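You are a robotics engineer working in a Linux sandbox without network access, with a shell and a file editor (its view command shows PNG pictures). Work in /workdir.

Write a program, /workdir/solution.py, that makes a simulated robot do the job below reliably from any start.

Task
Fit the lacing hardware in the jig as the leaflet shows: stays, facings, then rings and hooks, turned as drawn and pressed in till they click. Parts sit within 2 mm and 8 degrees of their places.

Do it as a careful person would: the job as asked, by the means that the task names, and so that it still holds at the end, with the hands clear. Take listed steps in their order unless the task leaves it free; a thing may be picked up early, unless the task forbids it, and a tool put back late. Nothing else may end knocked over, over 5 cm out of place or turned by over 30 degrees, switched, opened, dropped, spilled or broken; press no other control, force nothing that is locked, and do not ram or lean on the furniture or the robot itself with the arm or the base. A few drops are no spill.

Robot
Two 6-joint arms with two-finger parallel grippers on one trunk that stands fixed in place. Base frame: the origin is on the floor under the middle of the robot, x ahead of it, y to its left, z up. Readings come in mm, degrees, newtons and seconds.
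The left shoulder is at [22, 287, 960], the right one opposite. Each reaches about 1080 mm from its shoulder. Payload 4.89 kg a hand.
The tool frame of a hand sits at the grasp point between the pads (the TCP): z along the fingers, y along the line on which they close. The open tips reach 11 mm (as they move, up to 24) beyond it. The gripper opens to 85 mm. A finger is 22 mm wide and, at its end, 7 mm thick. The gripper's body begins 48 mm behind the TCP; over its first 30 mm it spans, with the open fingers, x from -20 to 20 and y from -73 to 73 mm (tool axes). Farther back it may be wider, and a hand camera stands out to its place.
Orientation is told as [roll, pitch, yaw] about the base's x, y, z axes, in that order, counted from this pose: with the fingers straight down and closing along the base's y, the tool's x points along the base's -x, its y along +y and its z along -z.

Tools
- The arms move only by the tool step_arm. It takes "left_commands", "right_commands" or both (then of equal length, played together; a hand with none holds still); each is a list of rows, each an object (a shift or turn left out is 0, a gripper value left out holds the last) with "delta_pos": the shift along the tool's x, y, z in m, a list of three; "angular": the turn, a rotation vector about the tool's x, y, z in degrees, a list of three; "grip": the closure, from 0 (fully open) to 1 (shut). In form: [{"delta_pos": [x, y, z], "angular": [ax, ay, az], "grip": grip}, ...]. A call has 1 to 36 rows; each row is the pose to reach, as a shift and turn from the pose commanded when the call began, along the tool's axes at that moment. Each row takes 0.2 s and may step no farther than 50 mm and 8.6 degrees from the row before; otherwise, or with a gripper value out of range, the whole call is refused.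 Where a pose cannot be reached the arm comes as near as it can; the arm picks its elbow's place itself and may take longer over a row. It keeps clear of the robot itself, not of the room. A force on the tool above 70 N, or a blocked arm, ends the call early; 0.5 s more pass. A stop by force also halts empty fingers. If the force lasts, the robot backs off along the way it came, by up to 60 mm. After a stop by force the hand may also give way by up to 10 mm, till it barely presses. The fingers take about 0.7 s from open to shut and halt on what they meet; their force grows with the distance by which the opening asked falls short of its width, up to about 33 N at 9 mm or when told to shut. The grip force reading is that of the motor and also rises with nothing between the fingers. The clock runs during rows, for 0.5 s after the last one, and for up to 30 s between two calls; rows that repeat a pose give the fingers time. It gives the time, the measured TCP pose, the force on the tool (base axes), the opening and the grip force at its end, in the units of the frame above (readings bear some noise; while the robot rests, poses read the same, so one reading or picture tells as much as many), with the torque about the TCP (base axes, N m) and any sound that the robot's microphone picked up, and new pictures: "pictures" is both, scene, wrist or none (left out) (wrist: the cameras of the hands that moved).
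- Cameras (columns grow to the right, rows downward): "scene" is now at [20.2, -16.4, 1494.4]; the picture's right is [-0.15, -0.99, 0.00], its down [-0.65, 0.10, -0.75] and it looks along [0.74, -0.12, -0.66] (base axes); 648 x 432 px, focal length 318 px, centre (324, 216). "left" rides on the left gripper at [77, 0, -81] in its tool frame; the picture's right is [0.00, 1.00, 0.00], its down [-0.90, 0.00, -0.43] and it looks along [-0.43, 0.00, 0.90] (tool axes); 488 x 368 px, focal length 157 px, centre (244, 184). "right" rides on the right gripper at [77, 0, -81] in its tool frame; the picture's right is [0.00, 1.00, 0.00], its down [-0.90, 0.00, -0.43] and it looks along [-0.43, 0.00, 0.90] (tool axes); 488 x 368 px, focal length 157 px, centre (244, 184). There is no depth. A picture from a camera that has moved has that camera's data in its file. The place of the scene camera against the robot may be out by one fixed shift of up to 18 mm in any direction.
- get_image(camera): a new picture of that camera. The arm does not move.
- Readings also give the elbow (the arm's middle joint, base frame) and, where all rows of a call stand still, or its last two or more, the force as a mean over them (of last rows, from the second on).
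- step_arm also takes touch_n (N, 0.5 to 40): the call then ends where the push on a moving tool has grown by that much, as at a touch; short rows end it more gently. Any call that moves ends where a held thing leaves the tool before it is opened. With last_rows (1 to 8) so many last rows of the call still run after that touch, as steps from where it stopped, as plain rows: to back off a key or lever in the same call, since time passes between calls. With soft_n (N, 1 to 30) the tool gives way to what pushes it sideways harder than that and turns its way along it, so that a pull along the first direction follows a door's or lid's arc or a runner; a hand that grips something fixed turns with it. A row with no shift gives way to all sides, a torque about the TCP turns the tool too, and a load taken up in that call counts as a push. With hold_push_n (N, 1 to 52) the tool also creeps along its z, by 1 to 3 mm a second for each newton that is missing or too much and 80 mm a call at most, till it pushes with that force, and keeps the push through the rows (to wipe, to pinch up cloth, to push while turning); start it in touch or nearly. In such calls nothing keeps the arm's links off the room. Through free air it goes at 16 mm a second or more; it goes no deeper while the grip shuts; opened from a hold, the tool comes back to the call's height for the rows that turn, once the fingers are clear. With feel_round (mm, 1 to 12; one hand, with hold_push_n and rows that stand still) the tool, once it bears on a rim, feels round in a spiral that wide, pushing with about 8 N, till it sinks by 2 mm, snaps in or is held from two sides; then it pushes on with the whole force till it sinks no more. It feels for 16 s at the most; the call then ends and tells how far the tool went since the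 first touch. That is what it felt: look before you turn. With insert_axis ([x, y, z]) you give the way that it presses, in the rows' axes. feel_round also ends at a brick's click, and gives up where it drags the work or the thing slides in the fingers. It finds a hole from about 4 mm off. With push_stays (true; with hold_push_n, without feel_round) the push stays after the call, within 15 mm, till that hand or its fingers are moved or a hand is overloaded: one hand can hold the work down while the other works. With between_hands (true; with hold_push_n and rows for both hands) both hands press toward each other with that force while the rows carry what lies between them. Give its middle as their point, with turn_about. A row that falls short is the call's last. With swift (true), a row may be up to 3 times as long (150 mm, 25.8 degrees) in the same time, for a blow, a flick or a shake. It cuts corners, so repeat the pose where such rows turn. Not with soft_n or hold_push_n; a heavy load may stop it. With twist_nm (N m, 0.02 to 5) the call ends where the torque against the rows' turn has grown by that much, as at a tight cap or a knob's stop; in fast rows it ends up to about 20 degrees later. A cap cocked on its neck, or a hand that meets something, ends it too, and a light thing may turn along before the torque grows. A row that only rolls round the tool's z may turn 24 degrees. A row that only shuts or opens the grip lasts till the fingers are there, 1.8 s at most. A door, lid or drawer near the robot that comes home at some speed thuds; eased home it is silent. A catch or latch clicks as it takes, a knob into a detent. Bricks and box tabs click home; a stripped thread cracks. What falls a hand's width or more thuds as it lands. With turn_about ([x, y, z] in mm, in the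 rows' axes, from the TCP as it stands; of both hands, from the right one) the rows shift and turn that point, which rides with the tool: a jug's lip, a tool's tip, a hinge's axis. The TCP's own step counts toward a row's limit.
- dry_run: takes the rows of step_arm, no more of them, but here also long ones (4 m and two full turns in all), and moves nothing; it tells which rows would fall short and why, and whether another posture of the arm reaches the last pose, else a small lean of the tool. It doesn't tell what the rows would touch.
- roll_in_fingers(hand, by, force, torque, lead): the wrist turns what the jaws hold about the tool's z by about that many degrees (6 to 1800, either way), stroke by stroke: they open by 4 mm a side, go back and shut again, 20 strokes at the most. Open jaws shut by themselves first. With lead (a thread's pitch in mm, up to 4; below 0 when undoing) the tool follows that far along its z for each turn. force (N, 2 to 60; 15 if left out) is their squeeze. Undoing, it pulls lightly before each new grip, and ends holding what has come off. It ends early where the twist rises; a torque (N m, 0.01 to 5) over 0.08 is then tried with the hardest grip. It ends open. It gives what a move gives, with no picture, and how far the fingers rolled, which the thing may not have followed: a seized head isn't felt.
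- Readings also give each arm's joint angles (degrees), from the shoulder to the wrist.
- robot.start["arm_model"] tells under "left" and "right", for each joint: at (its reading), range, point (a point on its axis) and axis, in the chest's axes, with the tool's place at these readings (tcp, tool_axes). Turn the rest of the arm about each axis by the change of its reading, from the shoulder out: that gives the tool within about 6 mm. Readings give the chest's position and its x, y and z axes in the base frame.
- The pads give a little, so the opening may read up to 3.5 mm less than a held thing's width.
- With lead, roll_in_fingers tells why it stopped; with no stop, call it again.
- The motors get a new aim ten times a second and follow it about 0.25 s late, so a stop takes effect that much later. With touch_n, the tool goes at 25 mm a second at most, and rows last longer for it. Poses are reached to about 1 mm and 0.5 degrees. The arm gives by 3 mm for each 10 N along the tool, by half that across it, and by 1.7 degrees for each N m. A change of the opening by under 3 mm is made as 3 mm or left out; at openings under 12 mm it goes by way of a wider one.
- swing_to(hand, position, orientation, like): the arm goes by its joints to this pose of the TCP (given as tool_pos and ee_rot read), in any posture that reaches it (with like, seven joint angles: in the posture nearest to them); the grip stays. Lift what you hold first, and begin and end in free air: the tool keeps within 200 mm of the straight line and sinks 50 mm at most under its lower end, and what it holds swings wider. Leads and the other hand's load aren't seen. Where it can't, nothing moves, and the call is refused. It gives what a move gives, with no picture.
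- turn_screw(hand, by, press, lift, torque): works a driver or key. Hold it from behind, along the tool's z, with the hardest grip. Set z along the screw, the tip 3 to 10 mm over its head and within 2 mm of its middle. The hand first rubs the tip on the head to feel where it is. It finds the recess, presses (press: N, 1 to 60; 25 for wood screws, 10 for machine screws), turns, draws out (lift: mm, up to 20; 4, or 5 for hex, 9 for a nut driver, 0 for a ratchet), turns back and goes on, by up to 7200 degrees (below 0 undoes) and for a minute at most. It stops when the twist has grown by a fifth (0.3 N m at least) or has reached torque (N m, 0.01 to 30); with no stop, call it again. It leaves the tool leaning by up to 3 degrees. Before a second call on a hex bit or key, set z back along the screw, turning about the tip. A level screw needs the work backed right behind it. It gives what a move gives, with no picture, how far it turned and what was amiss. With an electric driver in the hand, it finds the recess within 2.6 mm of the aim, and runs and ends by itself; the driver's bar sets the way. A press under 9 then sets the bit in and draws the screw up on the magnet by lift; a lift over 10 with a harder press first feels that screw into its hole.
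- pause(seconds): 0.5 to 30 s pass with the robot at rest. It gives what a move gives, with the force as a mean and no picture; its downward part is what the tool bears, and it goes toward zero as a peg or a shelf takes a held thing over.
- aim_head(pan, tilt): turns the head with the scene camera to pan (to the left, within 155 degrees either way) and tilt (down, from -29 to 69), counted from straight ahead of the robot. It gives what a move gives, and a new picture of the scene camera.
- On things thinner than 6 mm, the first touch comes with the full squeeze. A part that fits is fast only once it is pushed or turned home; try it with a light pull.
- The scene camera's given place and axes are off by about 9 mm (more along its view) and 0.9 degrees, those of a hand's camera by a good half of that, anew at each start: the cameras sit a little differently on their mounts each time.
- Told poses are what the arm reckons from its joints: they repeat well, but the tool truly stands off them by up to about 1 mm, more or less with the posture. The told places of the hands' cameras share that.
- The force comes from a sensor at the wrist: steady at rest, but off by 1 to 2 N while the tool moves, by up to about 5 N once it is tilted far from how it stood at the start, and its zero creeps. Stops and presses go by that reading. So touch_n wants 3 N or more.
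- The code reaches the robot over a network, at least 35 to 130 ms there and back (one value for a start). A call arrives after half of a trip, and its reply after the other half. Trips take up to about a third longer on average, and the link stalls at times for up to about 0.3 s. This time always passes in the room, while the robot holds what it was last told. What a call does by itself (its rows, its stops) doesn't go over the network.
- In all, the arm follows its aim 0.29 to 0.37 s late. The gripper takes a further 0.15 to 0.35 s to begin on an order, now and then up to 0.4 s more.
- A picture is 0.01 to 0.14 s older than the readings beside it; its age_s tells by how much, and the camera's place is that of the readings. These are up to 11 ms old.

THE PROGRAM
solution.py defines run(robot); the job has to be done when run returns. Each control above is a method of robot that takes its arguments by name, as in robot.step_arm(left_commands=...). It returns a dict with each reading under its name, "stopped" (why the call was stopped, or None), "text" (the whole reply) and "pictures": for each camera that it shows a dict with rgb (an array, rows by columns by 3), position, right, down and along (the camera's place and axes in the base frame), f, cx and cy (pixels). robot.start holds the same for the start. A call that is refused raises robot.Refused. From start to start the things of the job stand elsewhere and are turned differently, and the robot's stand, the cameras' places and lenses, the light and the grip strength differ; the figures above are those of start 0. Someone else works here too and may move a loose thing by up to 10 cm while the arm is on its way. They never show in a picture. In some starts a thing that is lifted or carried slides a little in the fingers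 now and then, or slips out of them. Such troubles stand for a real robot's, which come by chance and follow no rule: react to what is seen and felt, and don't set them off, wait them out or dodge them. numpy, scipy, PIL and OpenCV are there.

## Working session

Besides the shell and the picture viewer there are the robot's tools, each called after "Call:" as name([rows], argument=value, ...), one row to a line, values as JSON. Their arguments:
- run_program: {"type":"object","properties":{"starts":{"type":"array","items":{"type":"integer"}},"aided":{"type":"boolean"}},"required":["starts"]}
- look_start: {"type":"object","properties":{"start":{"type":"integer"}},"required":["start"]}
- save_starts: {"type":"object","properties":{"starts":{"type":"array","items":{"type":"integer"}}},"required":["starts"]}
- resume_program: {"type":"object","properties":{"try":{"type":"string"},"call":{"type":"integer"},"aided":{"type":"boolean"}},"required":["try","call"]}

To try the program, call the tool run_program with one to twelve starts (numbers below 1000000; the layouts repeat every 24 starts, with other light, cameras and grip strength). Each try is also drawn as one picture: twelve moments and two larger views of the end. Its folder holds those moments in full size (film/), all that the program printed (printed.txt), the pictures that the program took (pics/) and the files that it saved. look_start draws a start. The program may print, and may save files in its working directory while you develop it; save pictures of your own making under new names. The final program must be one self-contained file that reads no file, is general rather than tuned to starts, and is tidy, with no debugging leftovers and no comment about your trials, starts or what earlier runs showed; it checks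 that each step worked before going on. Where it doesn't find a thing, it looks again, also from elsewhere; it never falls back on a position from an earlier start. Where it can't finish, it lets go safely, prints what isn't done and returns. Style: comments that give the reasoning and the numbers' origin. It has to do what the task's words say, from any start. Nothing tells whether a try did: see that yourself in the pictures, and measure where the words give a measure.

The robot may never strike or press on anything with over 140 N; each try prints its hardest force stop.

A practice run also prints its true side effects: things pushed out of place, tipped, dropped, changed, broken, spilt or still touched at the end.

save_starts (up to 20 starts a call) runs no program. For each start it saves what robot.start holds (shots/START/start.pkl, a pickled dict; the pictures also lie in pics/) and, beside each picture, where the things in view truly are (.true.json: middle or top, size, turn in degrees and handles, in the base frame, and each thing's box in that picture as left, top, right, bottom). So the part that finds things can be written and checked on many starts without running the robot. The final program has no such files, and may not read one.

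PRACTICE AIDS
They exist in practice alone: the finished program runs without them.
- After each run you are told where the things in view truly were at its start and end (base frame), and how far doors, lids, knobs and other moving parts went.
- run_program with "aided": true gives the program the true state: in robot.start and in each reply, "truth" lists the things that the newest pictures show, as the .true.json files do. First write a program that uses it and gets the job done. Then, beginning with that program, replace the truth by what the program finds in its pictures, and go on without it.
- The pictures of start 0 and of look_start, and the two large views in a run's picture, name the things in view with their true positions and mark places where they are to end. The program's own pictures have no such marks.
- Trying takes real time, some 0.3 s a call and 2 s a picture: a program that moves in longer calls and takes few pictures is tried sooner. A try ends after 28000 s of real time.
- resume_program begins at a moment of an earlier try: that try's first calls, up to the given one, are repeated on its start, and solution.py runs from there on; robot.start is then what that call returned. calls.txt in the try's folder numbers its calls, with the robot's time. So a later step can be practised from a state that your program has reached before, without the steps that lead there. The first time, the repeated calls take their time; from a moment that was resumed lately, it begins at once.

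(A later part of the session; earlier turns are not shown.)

View /workdir/runs/019_start0/film.png

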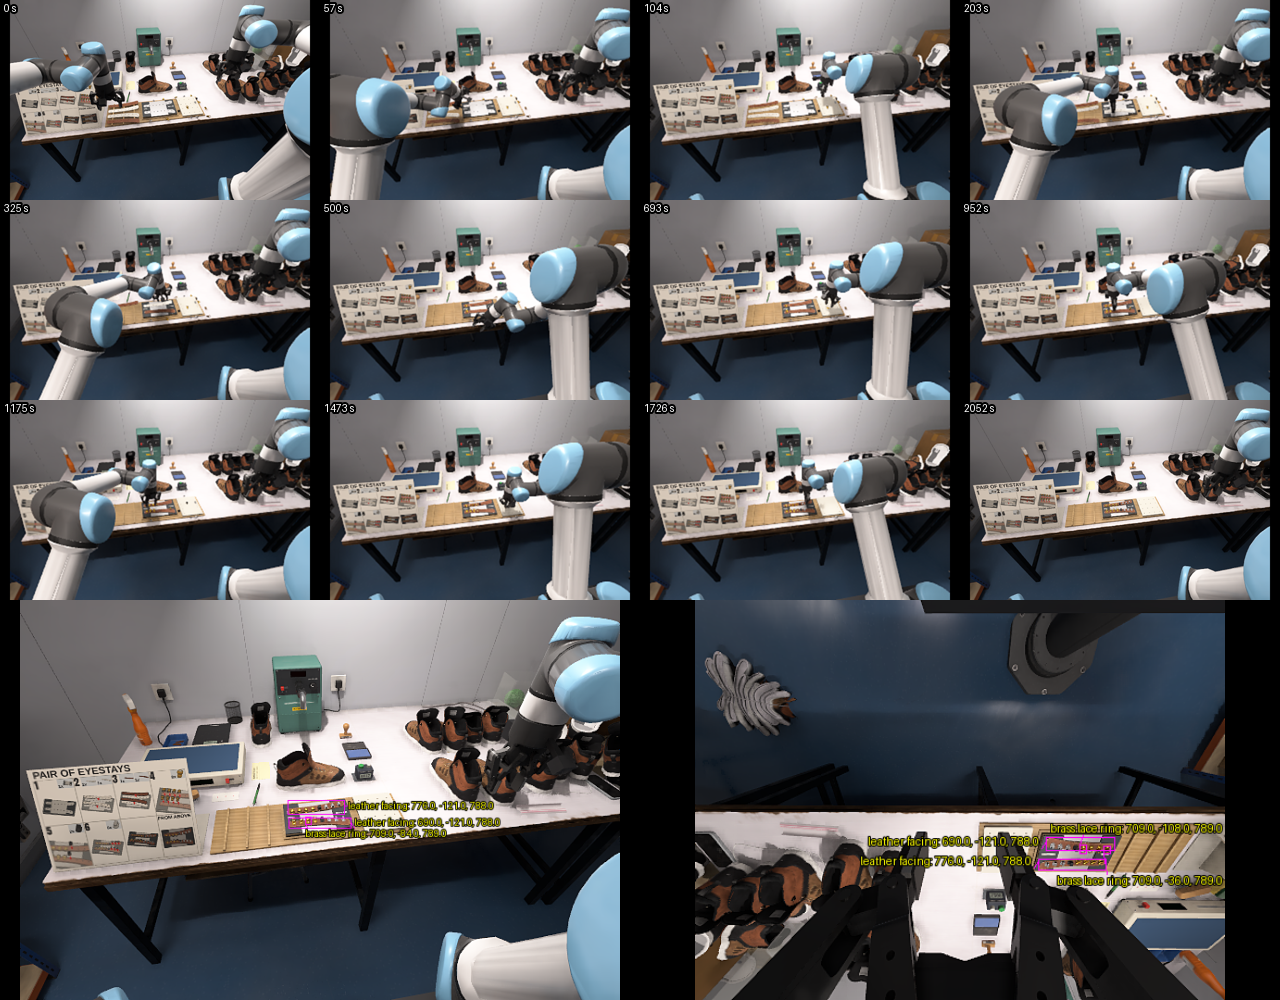

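```bash
cd /workdir; ls; wc -l src/*.py; cat src/a_base.py
```

```text
ba0.py
ba1.py
exp1.py
exp2.py
exp_collect.py
exp_ins.py
exp_strip.py
geo.py
lg.sh
lib0.py
lib1.py
mk.sh
off.py
pe.py
pe0.py
pe1.py
pe2.py
pe3.py
pe4.py
pics
pl.py
runs
shots
solution.py
src
st.py
start0
sv.py
t4.py
t7.py
t9.py
tmp
view.py
  352 src/a_base.py
  276 src/b_hand.py
  217 src/c_parts.py
  110 src/d_find.py
   76 src/d_strip.py
   96 src/dev.py
  277 src/e_plan.py
  476 src/y_job.py
 1880 total
import contextlib
import itertools

import cv2
import numpy as np
from scipy.optimize import least_squares
from scipy.spatial import cKDTree
from scipy.spatial.transform import Rotation

X, Y, Z = np.eye(3)
inv, norm = np.linalg.inv, np.linalg.norm


class Trouble(Exception):
    """A step did not work out; whoever catches this looks again or gives up."""


# ------------------------------------------------------------------ rigid motions
# Poses are 4 x 4 matrices in mm. All helpers take stacks of them as well.

def rigid(axes=np.eye(3), place=(0, 0, 0)):
    axes, place = np.asarray(axes), np.asarray(place)
    pose = np.zeros(np.broadcast_shapes(axes.shape[:-2], place.shape[:-1]) + (4, 4))
    pose[..., :3, :3], pose[..., :3, 3], pose[..., 3, 3] = axes, place, 1
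    return pose


def shift(by):
    return rigid(place=by)


def turn(vector):
    """The turn by a rotation vector in degrees."""
    vector = np.asarray(vector, float)
    axes = Rotation.from_rotvec(vector.reshape(-1, 3), degrees=True).as_matrix()
    return rigid(axes.reshape(vector.shape + (3,)))


def twist(six):
    """A turn (degrees) and a shift (mm) as one pose."""
    return shift(six[..., 3:]) @ turn(six[..., :3])


def turn_of(pose):
    return Rotation.from_matrix(pose[..., :3, :3]).as_rotvec(degrees=True)


def carry(pose, points):
    return points @ np.swapaxes(pose[..., :3, :3], -1, -2) + (
        pose[..., None, :3, 3] if np.ndim(points) > 1 else pose[..., :3, 3])


def unit(v):
    return v / np.maximum(norm(v, axis=-1, keepdims=True), 1e-9)


def dot(a, b):
    return (a * b).sum(-1)


def angle(a, b):
    return np.degrees(np.arccos(np.clip(dot(unit(a), unit(b)), -1, 1)))


def heading(degrees):
    a = np.radians(degrees)
    return np.stack([np.cos(a), np.sin(a), 0 * a], -1)


def bearing(way):
    return np.degrees(np.arctan2(way[..., 1], way[..., 0]))


def first(items):
    return items[0]


def grid(*axes):
    return np.array(list(itertools.product(*axes)), float)


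def box_gap(points, boxes):
    """Distance from points to the nearest box; below 0 inside."""
    gap = np.full(points.shape[:-1], np.inf)
    for low, high in boxes:
        x, y, *z = np.moveaxis(np.maximum(low - points, points - high), -1, 0)
        most = np.maximum.reduce([x, y, *z])
        gap = np.minimum(gap, np.where(most < 0, most, np.sqrt(sum(np.maximum(out, 0) ** 2 for out in (x, y, *z)))))
    return gap


# ------------------------------------------------------------------ the work board
# Board frame: origin on the bench under the middle of the jig, y toward TOE, z up.
# The sizes were measured on the board itself, by triangulation and by touch.

BOARD_TOP, RACK_TOP, TRAY_TOP, JIG_FLOOR, JIG_RIM, FACING_TOP = 8, 16, 19, 24, 28, 29
BENCH_EDGE = -133
WHITE, WOOD, CREAM = (225, 225, 225), (185, 150, 105), (220, 220, 208)
STEEL, SLATE, LEATHER = (215, 215, 218), (80, 85, 90), (160, 95, 70)
FIXTURES = [  # x from, to; y from, to; top; colour
    (BENCH_EDGE, 600, -900, 900, 0, WHITE),
    (-100, 100, -305, 355, BOARD_TOP, WOOD),
    (-80, 80, -123, 123, 13, WOOD),
    (-93, 93, -291, -145, TRAY_TOP, CREAM),
    (-72, 72, -115, 115, JIG_FLOOR, STEEL),
    (-72, 72, 60, 115, JIG_RIM, SLATE),
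    (-72, 72, -115, -53, JIG_RIM, SLATE),
] + [(-100, 100, y - 4, y + 4, RACK_TOP, WOOD) for y in (169, 239, 307)]
# The rest of the bench belongs to other work: a boot, a counter and machines behind the
# board, more boots on the right, the leaflet's stand on the left. The arms stay out of it.
OTHER_WORK = [(176, 600, -180, 150, 160), (198, 600, -900, 900, 4), (203, 600, -900, 900, 75),
              (300, 600, -900, 900, 330), (-10, 600, -900, -520, 160), (-100, 600, 380, 900, 40),
              (40, 110, 380, 900, 200)]
LEAFLET_FOOT, LEAFLET_TOP = np.array([(-93, 380, 0), (57, 380, 267)])  # the near edge of the leaning card
SOLIDS, KEEP_OUT = (np.array([[(b[0], b[2], -50), (b[1], b[3], b[4])] for b in boxes], float)
                    for boxes in (FIXTURES, OTHER_WORK))

HOLE_RIM = 3.9  # all holes are 4 to 5 mm wide, so this far out lies their bright rim
TRAY_HOLES = grid(-72 + 45 * np.arange(4), -165 - 36 * np.arange(4), [TRAY_TOP])
# A row has eight holes at 24 mm from TOE on, and bends outward toward the collar.
ROW_Y, ROW_BEND, ROW_X = 84 - 24 * np.arange(8), np.array([0, 0, 0, 0, .2, 1.5, 4.2, 8.25]), 31
RACK_Y = 242
STRIP_OUTLINE = np.array([  # of a far strip, from the line of its first holes
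    (-6.5, 102.2), (8.5, 102.2), (14.2, 97), (14.5, 67), (15.3, 36), (17.1, 0), (20.3, -34), (27.2, -67),
    (34.6, -95.5), (29, -104.2), (7.5, -104.2), (-1.4, -95.5), (-6.7, -67), (-10.7, -34), (-12.1, 0), (-12.1, 97)])
STRIPS = {"stay": dict(thick=2, rack_x=23, seat=JIG_FLOOR, colour=WHITE),
          "facing": dict(thick=3, rack_x=72, seat=JIG_FLOOR + 2, colour=LEATHER)}


def other_work_gap(points):
    """Distance from points to the things that are no part of the job."""
    edge = LEAFLET_TOP - LEAFLET_FOOT
    off = points - LEAFLET_FOOT - edge * np.clip((points - LEAFLET_FOOT) @ edge / (edge @ edge), 0, 1)[..., None]
    return np.minimum(box_gap(points, KEEP_OUT), norm(np.minimum(off, (np.inf, 0, np.inf)), axis=-1))


def row_holes(side):
    """A strip's holes in its own frame; side is -1 for the near row, 1 for the far."""
    return np.stack([side * ROW_BEND, ROW_Y, 0 * ROW_Y], -1)


def jig_holes(side, height):
    return row_holes(side) + (side * ROW_X, 0, height)


# ------------------------------------------------------------------ the arm's build

DOWN = rigid(np.diag([-1., 1., -1.]))  # fingers down, as the readings count from it
CAMERA = rigid([[0, -.9026, -.4305], [1, 0, 0], [0, -.4305, .9026]], (77, 0, -81))
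# Lengths from robot.start["arm_model"], for the left arm; the right is its mirror image.
SHOULDER, SIDESTEP, UPPER_ARM, FOREARM, WRIST, TOOL = (60, 420, 960), 134, 425, 392, 100, 242


def tip_reach(width):
    """How far the fingertips stand beyond the TCP: they swing on 57.5 mm links."""
    return 11 + np.sqrt(57.5 ** 2 - (width / 2 - 5.5) ** 2) - 44


def finger_boxes(width):
    """Both pads (22 x 7 mm) and the fingers behind them (16 x 13 mm), in the tool frame."""
    end, near = tip_reach(width), width / 2
    boxes = np.array([[(-11, near, end - 38), (11, near + 7, end)],
                      [(-8, near, end - 45), (8, near + 13, end - 6)]])
    return np.concatenate([boxes, np.sort(boxes * (1, -1, 1), axis=1)])


def finger_sweep(width, opening):
    """Points on the open fingers' outsides, and on the ends of the pads when they are shut."""
    pad, finger = finger_boxes(opening)[:2]
    points = np.vstack([grid(np.linspace(-11, 11, 5), [pad[1, 1]], pad[1, 2] - np.array([0, 5, 11, 20])),
                        grid((-8, 0, 8), [finger[1, 1]], finger[1, 2] - np.array([0, 6, 14, 25])),
                        grid(np.linspace(-11, 11, 5), (width / 2, width / 2 + 7), [tip_reach(width)]),
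                        grid((-11, 11), [width / 2], tip_reach(width) - np.array([5, 11, 20]))])
    return np.vstack([points, points * (1, -1, 1)])


def hand_balls(width, pads=False):
    """Knuckles, body, cable box, camera, wrist and, if asked, the pads as balls: x, y, z, radius."""
    end = tip_reach(width)
    balls = [(0, s * y, z, r) for s in (-1, 1) for y, z, r in ((width / 2 + 14, end - 52, 17), (48, -55, 24))]
    balls += [(0, 0, -75, 36), (0, 0, -110, 42), (0, 0, -160, 46), (0, 0, -205, 52), (0, 0, -TOOL, 62),
              (-42, 0, -95, 28), (82, 0, -92, 30)]
    if pads:
        balls += [(x, s * (width / 2 + 4), end - z, 6) for x in (-7, 7) for s in (-1, 1) for z in (5, 20)]
    return np.array(balls)


def wrist_frame(mirror, place, along):
    """The arm's plane and the axis of the last joint but one, for a TCP and its z."""
    along = along * mirror
    centre = place * mirror - TOOL * along - SHOULDER
    radius = np.maximum(np.hypot(centre[..., 0], centre[..., 1]), SIDESTEP)
    outward = heading(np.degrees(np.arctan2(centre[..., 1], centre[..., 0]) + np.arcsin(SIDESTEP / radius)))
    across = np.cross(Z, outward)
    return centre, outward, across, unit(np.cross(along, across)), along


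def arm_plane(end, outward):
    """For the forearm's end: its distance from the shoulder, the upper arm's lean and the elbow's bend (radians)."""
    out, up = dot(end, outward), end[..., 2]
    stretch = np.hypot(out, up)
    elbow = np.arccos(np.clip((stretch ** 2 - UPPER_ARM ** 2 - FOREARM ** 2) / (2 * UPPER_ARM * FOREARM), -1, 1))
    lift = np.arctan2(out, up) - np.arctan2(FOREARM * np.sin(elbow), UPPER_ARM + FOREARM * np.cos(elbow))
    return stretch, lift, elbow


def posture(mirror, pose):
    """For poses in the base frame: the arm's stretch (mm) and its last three joints."""
    centre, outward, across, link, along = wrist_frame(mirror, pose[..., :3, 3], pose[..., :3, 2])
    stretch, lift, elbow = arm_plane(centre - WRIST * link, outward)
    bend = np.degrees(lift + elbow + np.arctan2(link[..., 2], dot(link, outward)))
    x = pose[..., :3, 0] * mirror
    roll = np.degrees(np.arctan2(dot(x, np.cross(along, link)), -dot(x, link)))
    return stretch, bend, angle(-along, across), roll


def arm_balls(mirror, pose):
    """For poses in the base frame: the middles of balls of 65 mm that cover the wrist's link and the forearm."""
    centre, outward, across, link, _ = wrist_frame(mirror, pose[..., :3, 3], pose[..., :3, 2])
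    end = centre - WRIST * link + SIDESTEP * across
    slope = sum(arm_plane(end, outward)[1:])[..., None]
    forearm = [end - back * (outward * np.sin(slope) + Z * np.cos(slope)) for back in (0, 80, 160, 240)]
    return (np.stack([centre - WRIST * link] + forearm, -2) + SHOULDER) * mirror


def rolled_pose(mirror, place, along, roll):
    """The pose at a TCP and its z in which the last joint reads roll."""
    link, z = wrist_frame(mirror, place, along)[3:]
    roll = np.radians(roll)[..., None]
    x = (np.cross(z, link) * np.sin(roll) - link * np.cos(roll)) * mirror
    return rigid(np.stack([x, np.cross(along, x), along], -1), place)


# ------------------------------------------------------------------ pictures

class View:
    """A picture with the pose of its camera (right, down, along) in the board frame."""

    CLEAR_ROWS = 196  # the fingers never reach higher in a hand camera's picture

    def __init__(self, picture, pose, tool=None):
        self.rgb = np.asarray(picture["rgb"], np.uint8)
        self.pose, self.tool, self.f = pose, tool, picture["f"]
        # OpenCV counts from the middle of the first pixel, the cameras from its corner.
        self.centre = np.array([picture["cx"], picture["cy"]]) - .5

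    @property
    def eye(self):
        return self.pose[:3, 3]

    def pixels(self, points):
        local = (points - self.eye) @ self.pose[:3, :3]
        return self.centre + self.f * local[..., :2] / np.maximum(local[..., 2:], 1e-3)

    def shows(self, points, border=3, anywhere=False):
        u, v = np.moveaxis(self.pixels(points), -1, 0)
        rows = self.rgb.shape[0] if anywhere or self.tool is None else self.CLEAR_ROWS
        return (u > border) & (u < self.rgb.shape[1] - border) & (v > border) & (v < rows - border)

    def sample(self, points, image=None):
        return lookup(self.rgb.astype(np.float32) if image is None else image, self.pixels(points))


def lookup(image, pixels):
    """Values of an image between its pixels."""
    flat = pixels.reshape(-1, 2).astype(np.float32)
    padded = np.concatenate([flat, np.zeros((-len(flat) % 1024, 2), np.float32)]).reshape(-1, 1024, 2)
    values = cv2.remap(image, padded, None, cv2.INTER_LINEAR, borderMode=cv2.BORDER_REPLICATE)
    return values.reshape((-1,) + image.shape[2:])[:len(flat)].reshape(pixels.shape[:-1] + image.shape[2:])


def plane(xs, ys, height):
    return np.stack(np.broadcast_arrays(xs[:, None], ys[None, :], height), -1).astype(float)


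def match_board(view, span, yaws):
    """Where in a view the board lies, by its colours: the correlation and its pose."""
    cell = 4

    def pattern(rgb):  # brightness and warmth, less what changes slowly with the light
        both = np.dstack([rgb.mean(2), 2 * (rgb[..., 0] - rgb[..., 2])]).astype(np.float32)
        return cv2.GaussianBlur(both, (0, 0), 1) - cv2.GaussianBlur(both, (0, 0), 6)

    xs, ys = np.arange(-120, 121, cell), np.arange(-320, 371, cell)
    drawn = np.zeros((len(xs), len(ys), 3), np.float32)
    for x0, x1, y0, y1, _, colour in FIXTURES:
        drawn[np.ix_((xs > x0) & (xs < x1), (ys > y0) & (ys < y1))] = colour
    shapes = [(s["rack_x"], RACK_Y, s["colour"]) for s in STRIPS.values()] + [(ROW_X, 0, STEEL)]
    for (x, y, colour), side in itertools.product(shapes, (-1, 1)):
        corners = ((STRIP_OUTLINE + (x, y)) * (side, 1) - (xs[0], ys[0])) / cell
        cv2.fillPoly(drawn, [np.rint(corners[:, ::-1]).astype(np.int32)], colour)
    steps = np.arange(-span, span + 1, cell)
    wide = plane(np.arange(xs[0] - span, xs[-1] + span + 1, cell),
                 np.arange(ys[0] - span, ys[-1] + span + 1, cell), TRAY_TOP)
    best = -1, None
    for yaw in yaws:
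        points = carry(turn(Z * yaw), wide)
        seen = pattern(view.sample(points)) * view.shows(points)[..., None]
        fit = cv2.matchTemplate(seen, pattern(drawn), cv2.TM_CCORR_NORMED)
        i, j = np.unravel_index(fit.argmax(), fit.shape)
        if fit[i, j] > best[0]:
            best = fit[i, j], turn(Z * yaw) @ shift((steps[i], steps[j], 0))
    return best


def darkness(seen, cell):
    """How much darker each spot of a top view is than all of the ring round it."""
    soft = cv2.GaussianBlur(seen, (0, 0), .5 / cell)
    steps = np.rint(heading(np.arange(0, 360, 30))[:, :2] * HOLE_RIM / cell).astype(int)
    around = np.min([np.roll(soft, step, (0, 1)) for step in steps], 0)
    return 1 - (soft + 1) / (around + 1), around


def find_holes(view, holes, reach, anywhere=False):
    """Looks for each hole within reach (mm) of its place; gives indices and pixels."""
    cell = .25
    steps = np.arange(-reach - 5, reach + 5.01, cell)
    patch, grey = plane(steps, steps, 0), view.rgb.astype(np.float32).mean(2)
    usable = (view.shows(holes, 6, anywhere) & (angle(view.eye - holes, Z) < 64)
              & (norm(holes - view.eye, axis=1) < 260))
    found, pixels = [], []
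    for k in np.flatnonzero(usable):
        seen = view.sample(holes[k] + patch, grey)
        dark, around = darkness(seen, cell)
        peak = np.unravel_index((dark * (norm(patch, axis=-1) <= reach)).argmax(), dark.shape)
        if dark[peak] < .25:
            continue
        middle = patch[peak]
        for _ in range(3):
            weight = np.clip((1 - seen / around[peak]) / dark[peak] * 1.6 - .3, 0, 1)
            weight *= norm(patch - middle, axis=-1) < HOLE_RIM - .3
            middle = (patch * weight[..., None]).sum((0, 1)) / weight.sum()
        if 7 < weight.sum() * cell ** 2 < 30:
            found.append(k)
            pixels.append(view.pixels(holes[k] + middle))
    return np.array(found, int), np.reshape(pixels, (-1, 2))


def fit_holes(views, pose, holes, doubt, reach=3, anywhere=False):
    """Moves a thing with holes, within its doubt (3 turns, 3 shifts), to where views show it.

    Gives the pose and the number of sightings that agree with it to 0.6 pixels.
    """
    def misses(x):
        places = carry(pose @ twist(x), holes)
        return np.concatenate([view.pixels(places[k]) - pixels for view, (k, pixels) in zip(views, found)])

    x = np.zeros(6)
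    for reach, scale in ((reach, 1), (2, .2)):
        found = [find_holes(view, carry(pose @ twist(x), holes), reach, anywhere) for view in views]
        x = least_squares(lambda x: np.r_[misses(x).ravel(), .15 * x / doubt], x, loss="soft_l1", f_scale=scale).x
    return pose @ twist(x), int((norm(misses(x), axis=1) < .6).sum())
```

```bash
cd /workdir; cat src/b_hand.py
```

```text
# ------------------------------------------------------------------ moving and looking

FREE = 25  # gap in transit: more than the tallest loose part (21 mm) can take up


class Hand:
    """One arm. Its methods take and give poses in the board frame."""

    def __init__(self, job, name):
        self.job, self.name = job, name
        self.mirror = np.array([1, 1 if name == "left" else -1, 1])
        self.board = rigid()  # the board in the base frame, as this arm reckons it
        self.mount = CAMERA
        self.aim = self.home = self.reading  # rows count from the commanded pose
        self.opening = 85

    def read(self, what):
        return self.job.reply[f"{self.name}_{what}"]

    @property
    def reading(self):
        roll, pitch, yaw = self.read("ee_rot")
        return shift(self.read("tool_pos")) @ turn(Z * yaw) @ turn(Y * pitch) @ turn(X * roll) @ DOWN

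    @property
    def pose(self):
        return inv(self.board) @ self.aim

    @property
    def measured(self):
        return inv(self.board) @ self.reading

    def outward(self, point):
        """The compass angle from this arm's shoulder to a point."""
        way = point - carry(inv(self.board), SHOULDER * self.mirror)
        return np.degrees(np.arctan2(way[1], way[0]))

    def reaches(self, poses, slack=0):
        """Keeps off the stretched elbow (817 mm), the straight wrist and the joints' stops."""
        stretch, bend, swing, roll = posture(self.mirror, self.board @ poses)
        return ((stretch < 803 + slack) & (stretch > 250) & (bend > -50) & (bend < 255)
                & (abs(swing - 90) < 65 + slack) & (abs(roll) < 168 + slack / 3))

    def spare(self, poses, balls, margin=FREE, solids=SOLIDS):
        """By how much some balls on the tool, and the arm, miss solids beyond a margin and other work beyond 8 mm."""
        arm = carry(inv(self.board), arm_balls(self.mirror, self.board @ poses))
        centres = np.concatenate([carry(poses, balls[:, :3]), arm], -2)
        gaps = np.minimum(box_gap(centres, solids) - margin, other_work_gap(centres) - 8)
        return (gaps - np.r_[balls[:, 3], [65] * arm.shape[-2]]).min(-1)

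    def line(self, start, end, stride=45):
        """Poses from start (left out) to end, no farther apart than a row may step."""
        start, end = self.board @ start, self.board @ end
        way, turning = end[:3, 3] - start[:3, 3], turn_of(inv(start) @ end)
        roll, last_roll = posture(self.mirror, np.array([start, end]))[3]
        count = int(max(norm(way) / stride, norm(turning) / 8)) + 1
        while True:
            part = np.arange(1, count + 1)[:, None] / count
            if norm(turning) < 30 and abs(last_roll - roll) < 90:
                poses = shift(part * way) @ start @ turn(part * turning)
            else:  # the last joint cannot wrap round, so a wide turn follows its angle
                along = unit(start[:3, 2] * (1 - part) + end[:3, 2] * part)
                poses = rolled_pose(self.mirror, start[:3, 3] + part * way, along,
                                    roll + part[:, 0] * (last_roll - roll))
            steps = inv(np.concatenate([[start], poses[:-1]])) @ poses
            if norm(turn_of(steps), axis=1).max() < 8.4:
                return list(inv(self.board) @ poses)
            count += 1

    def play(self, poses, again=True, **options):
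        """Runs through poses; tells whether the call was ended early by a touch."""
        feeling = "touch_n" in options or "hold_push_n" in options
        for start in range(0, len(poses), 36):
            aims = self.board @ np.array(poses[start:start + 36])
            rows = [{"delta_pos": list(step[:3, 3] / 1000), "angular": list(turn_of(step)),
                     "grip": 1 - self.opening / 85} for step in inv(self.aim) @ aims]
            last = start + 36 >= len(poses)
            given = {key: value for key, value in options.items() if last or key != "pictures"}
            try:
                self.job.reply = self.job.robot.step_arm(**{self.name + "_commands": rows}, **given)
            except self.job.robot.Refused as refusal:
                raise Trouble(f"the {self.name} arm refused a move: {refusal}") from None
            self.job.clicked |= "snap" in (self.job.reply.get("heard") or "")
            stopped = self.job.reply["stopped"] or ""
            if stopped or "hold_push_n" in options:
                self.aim = self.reading
                if "left the tool" in stopped:
                    raise Trouble(f"something slipped out of the {self.name} hand")
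                if not feeling:
                    raise Trouble(f"the {self.name} arm was stopped: {stopped}")
                self.aim[:3, :3] = aims[norm(aims[:, :3, 3] - self.aim[:3, 3], axis=1).argmin(), :3, :3]
                return True
            self.aim = aims[-1]
            miss = inv(self.aim) @ self.reading
            if norm(self.read("force")) > 4 or feeling and norm(miss[:3, 3]) > 1.5:
                continue  # the arm gives way under a load
            if norm(miss[:3, 3]) < 4 and norm(turn_of(miss)) < 2.5:
                # The arm lands within 0.5 mm of its aim, by chance. A share of each
                # miss keeps our record of the aim from drifting, without chasing that.
                self.aim = self.aim @ twist(.3 * np.r_[turn_of(miss), miss[:3, 3]])
                continue
            self.aim = self.reading
            if not again:
                raise Trouble(f"the {self.name} arm fell short of a pose")
            self.play(self.line(self.pose, inv(self.board) @ aims[-1]), False, **given)
        return False

    def move(self, *stations, stride=45, rest=0, **options):
        """Straight lines through the stations; rest rows let the arm settle."""
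        poses = [self.pose]
        for station in stations:
            poses += self.line(poses[-1], station, stride)
        return self.play(poses[1:] + poses[-1:] * rest, **options)

    def lifted(self, stations, load):
        """The way through some stations with each pose lifted just enough to keep clear, or None."""
        balls, margin, solids, stride = hand_balls(self.opening, True), FREE, SOLIDS, 35
        if load is not None:  # what may slip is carried slowly, and only just over the parts that we know
            balls = np.vstack([balls, np.c_[load, np.ones(len(load))]])
            margin, solids, stride = 9, [*self.job.solids, *(part.box for part in self.job.parts)], 15
        poses = [self.pose]
        for station in stations:
            poses += self.line(poses[-1], station, stride)
        poses, rows = np.array(poses), np.arange(len(poses))
        slope = 8 * np.maximum(abs(rows - rows[:, None]) - 1, 0)  # rise a row early: the arm cuts corners
        for step in range(9):
            lack = -self.spare(poses, balls, margin, solids)
            if lack.max() < 1:
                reached = self.reaches(poses, 12)
                return poses if reached[min(reached.argmax(), 3):].all() else None
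            lift = np.where(lack > 0, lack + 2 * step ** 2, 0)  # to get over a wall takes more than the lack
            poses = shift(Z * (lift - slope).max(1)[:, None]) @ poses
        return None

    def travel(self, end, load=None, **options):
        """Goes to a pose by a clear way; load is some points of a held thing, in the tool frame.

        Where the straight way fails, or would swing a load high, the hand rolls with its fingers pointing
        down. Far out they must lean outward for that, or the hand must come nearer to the shoulder.
        """
        self.job.make_way_for(self)
        ends = self.board @ np.array([self.pose, end])
        out = unit((ends[:, :3, 3] - SHOULDER * self.mirror) * (1, 1, 0))
        roll, ways = posture(self.mirror, ends)[3], []
        for lean, back in ((None, 0), (0, 0), (.5, 0), (1, 0), (.5, 120), (0, 250)):
            via = [] if lean is None else inv(self.board) @ rolled_pose(
                self.mirror, ends[:, :3, 3] - back * out, unit(lean * out - Z), roll)
            poses = self.lifted([*via, end], load)
            if poses is not None:
                ways.append((poses[:, 2, 3].max() + len(poses) / 2 + back, poses))
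            if ways and load is None:
                break
        if not ways:
            raise Trouble(f"the {self.name} arm finds no clear way")
        poses = min(ways, key=first)[1]
        self.move(poses[0], *poses, end, **options)

    def creep(self, end, touch=4):
        """A slow move that ends at a touch, slowest toward its end. It also lands more truly than a fast one."""
        back, left = self.pose[:3, 3] - end[:3, 3], [0, 0]
        while left[-1] < norm(back):
            left.append(left[-1] + np.clip(left[-1] / 3, .5, 2))
        return self.play([shift(unit(back) * far) @ end for far in left[-2::-1]], touch_n=touch)

    def press(self, force, rows=2, **options):
        """Presses down with a force: plumb while it feels round, else along the fingers."""
        if options:
            options["insert_axis"] = list(-self.pose[2, :3])
        self.play([self.pose] * rows, hold_push_n=force, **options)

    def gap_to(self, pose):
        return norm(self.measured[:3, 3] - pose[:3, 3])

    def grip(self, width, **options):
        """Opens or shuts the fingers where they are; gives the opening that they reach."""
        self.opening = width
        self.play([self.pose], **options)
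        return self.read("width")

    def view(self):
        """The picture that came with the last reply."""
        return View(self.job.reply["pictures"][self.name], self.measured @ self.mount, self.measured)

    def look(self, pose=None):
        if pose is None:
            self.play([self.pose], pictures="wrist")
        else:
            self.travel(pose, rest=2, pictures="wrist")
        return self.view()

    def lookouts(self, target, distance, spots):
        """Free poses from which the camera has the target in sight at one of the spots."""
        out = self.outward(target)
        leans = [(0, 0)] + [(lean, side) for lean in (18, 35) for side in (0, -55, 55, -110, 110)] + [(50, 0)]
        tools = np.array([turn(-lean * heading(out + side + 90)) @ turn(Z * (out + spin)) @ DOWN
                          for lean, side in leans for spin in (0, -45, 45, -90, 90, -135, 135)])
        cameras = tools @ self.mount
        rays = carry(rigid(cameras[:, :3, :3]), unit(np.array(spots, float)))
        reach = distance * np.array([1, 1.2, 1.45, 1.75])[:, None, None, None]
        eyes = target - reach * rays
        poses = (shift(eyes - cameras[:, None, :3, 3]) @ tools[:, None]).reshape(-1, 4, 4)
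        eyes = eyes.reshape(-1, 3)
        good = self.reaches(poses) & (angle(eyes - target, Z) < 56)
        poses, eyes = poses[good], eyes[good]
        sight = target + unit(eyes - target)[:, None] * np.arange(4, 64, 4)[:, None]
        good = (self.spare(poses, hand_balls(self.opening, True)) > 0) & (box_gap(sight, SOLIDS).min(1) > 2)
        return poses[good], eyes[good]

    def effort(self, poses):
        """About how many rows it takes to get to each pose."""
        roll = posture(self.mirror, self.board @ poses)[3] - posture(self.mirror, self.aim)[3]
        turning = np.hypot(roll, angle(poses[..., :3, 2], self.pose[:3, 2]))
        return np.maximum(turning / 8, norm(poses[..., :3, 3] - self.pose[:3, 3], axis=-1) / 45)

    def overhead(self, target, distance, points):
        """The handiest pose for a picture straight down on a target that shows some points, and its cost."""
        poses, eyes = self.lookouts(target, distance, [(0, -.45, 1)])
        local = carry(inv(poses @ self.mount), points)
        aside, down = np.moveaxis(local[..., :2] / local[..., 2:], -1, 0)
        hidden = (abs(aside) > 1.45) | (down < -1.1) | (down > .07)
        costs = angle(eyes - target, Z) + norm(eyes - target, axis=1) / 3 + self.effort(poses) + 60 * hidden.mean(1)
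        return (costs.min(), poses[costs.argmin()]) if len(poses) else (np.inf, None)

    def look_at(self, target, distance, others=()):
        """A close picture of a point, from as far as may be from the other views' sides."""
        spots = grid((-.8, -.4, 0, .4, .8), (-.6, -.25), [1])
        poses, eyes = self.lookouts(target, distance, spots)
        if not len(poses):
            raise Trouble(f"the {self.name} camera cannot get near")
        apart = np.min([angle(eyes - target, view.eye - target) for view in others]
                       or [60 - angle(eyes - target, Z)], 0)
        worth = np.minimum(apart, 60) - 45 * norm(eyes - target, axis=1) / distance - 1.2 * self.effort(poses)
        return self.look(poses[worth.argmax()])

    def calibrate(self, target):
        """Finds the board and the camera's true seat, from holes seen with the wrist turned about."""
        holes = np.vstack([TRAY_HOLES, jig_holes(-1, JIG_FLOOR), jig_holes(1, JIG_FLOOR)])
        out, views = self.outward(target), []
        # The turn grows by steps, so that each picture's holes are near where the ones before it put them.
        for lean, spin, distance in ((10, 0, 220), (10, 0, 140), (45, 0, 100), (20, 45, 130), (35, 80, 110),
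                                     (0, 80, 140), (0, -80, 140), (35, -80, 110)):
            poses, eyes = self.lookouts(target, distance, [(0, -.45, 1)])
            wish = turn(-lean * heading(out + 90)) @ turn(Z * (out + spin)) @ DOWN
            view = self.look(poses[(norm(turn_of(inv(wish) @ poses), axis=1)
                                    + norm(eyes - target, axis=1) / 5).argmin()])
            if not views:  # the head camera leaves the board 40 mm in doubt, more than a hole's pitch
                self.board = self.board @ match_board(view, 60, np.arange(-6, 7, 2))[1]
            views.append((view, self.reading))
            for reach in (8, 3):
                count, scatter = self.fit_mount(views, holes, reach)
        if count < 50 or scatter > .5:
            raise Trouble(f"the {self.name} camera's pictures do not agree with the board")

    def fit_mount(self, views, holes, reach):
        def place(board, mount):
            for view, tool in views:
                view.pose = inv(board) @ tool @ mount

        def misses(x):
            place(board @ twist(x[:6]), CAMERA @ twist(x[6:]))
            seen = [(view.pixels(holes[k]) - pixels).ravel() for (view, _), (k, pixels) in zip(views, found)]
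            return np.concatenate(seen)

        # The board lies level; the camera sits within about 6 mm and 0.6 degrees of its told place.
        doubt = np.array([.05, .05, 5, 30, 30, 10, .6, .6, .6, 6, 6, 6])
        board = shift(self.board[:3, 3]) @ turn(Z * turn_of(self.board)[2])
        place(self.board, self.mount)
        found = [find_holes(view, holes, reach) for view, _ in views]
        x = np.zeros(12)
        for scale in (2, .3):
            x = least_squares(lambda x: np.r_[misses(x), .2 * x / doubt], x, loss="soft_l1", f_scale=scale).x
        self.board, self.mount = board @ twist(x[:6]), CAMERA @ twist(x[6:])
        left = abs(misses(x))
        return len(left) // 2, np.median(left) if len(left) else np.inf
```

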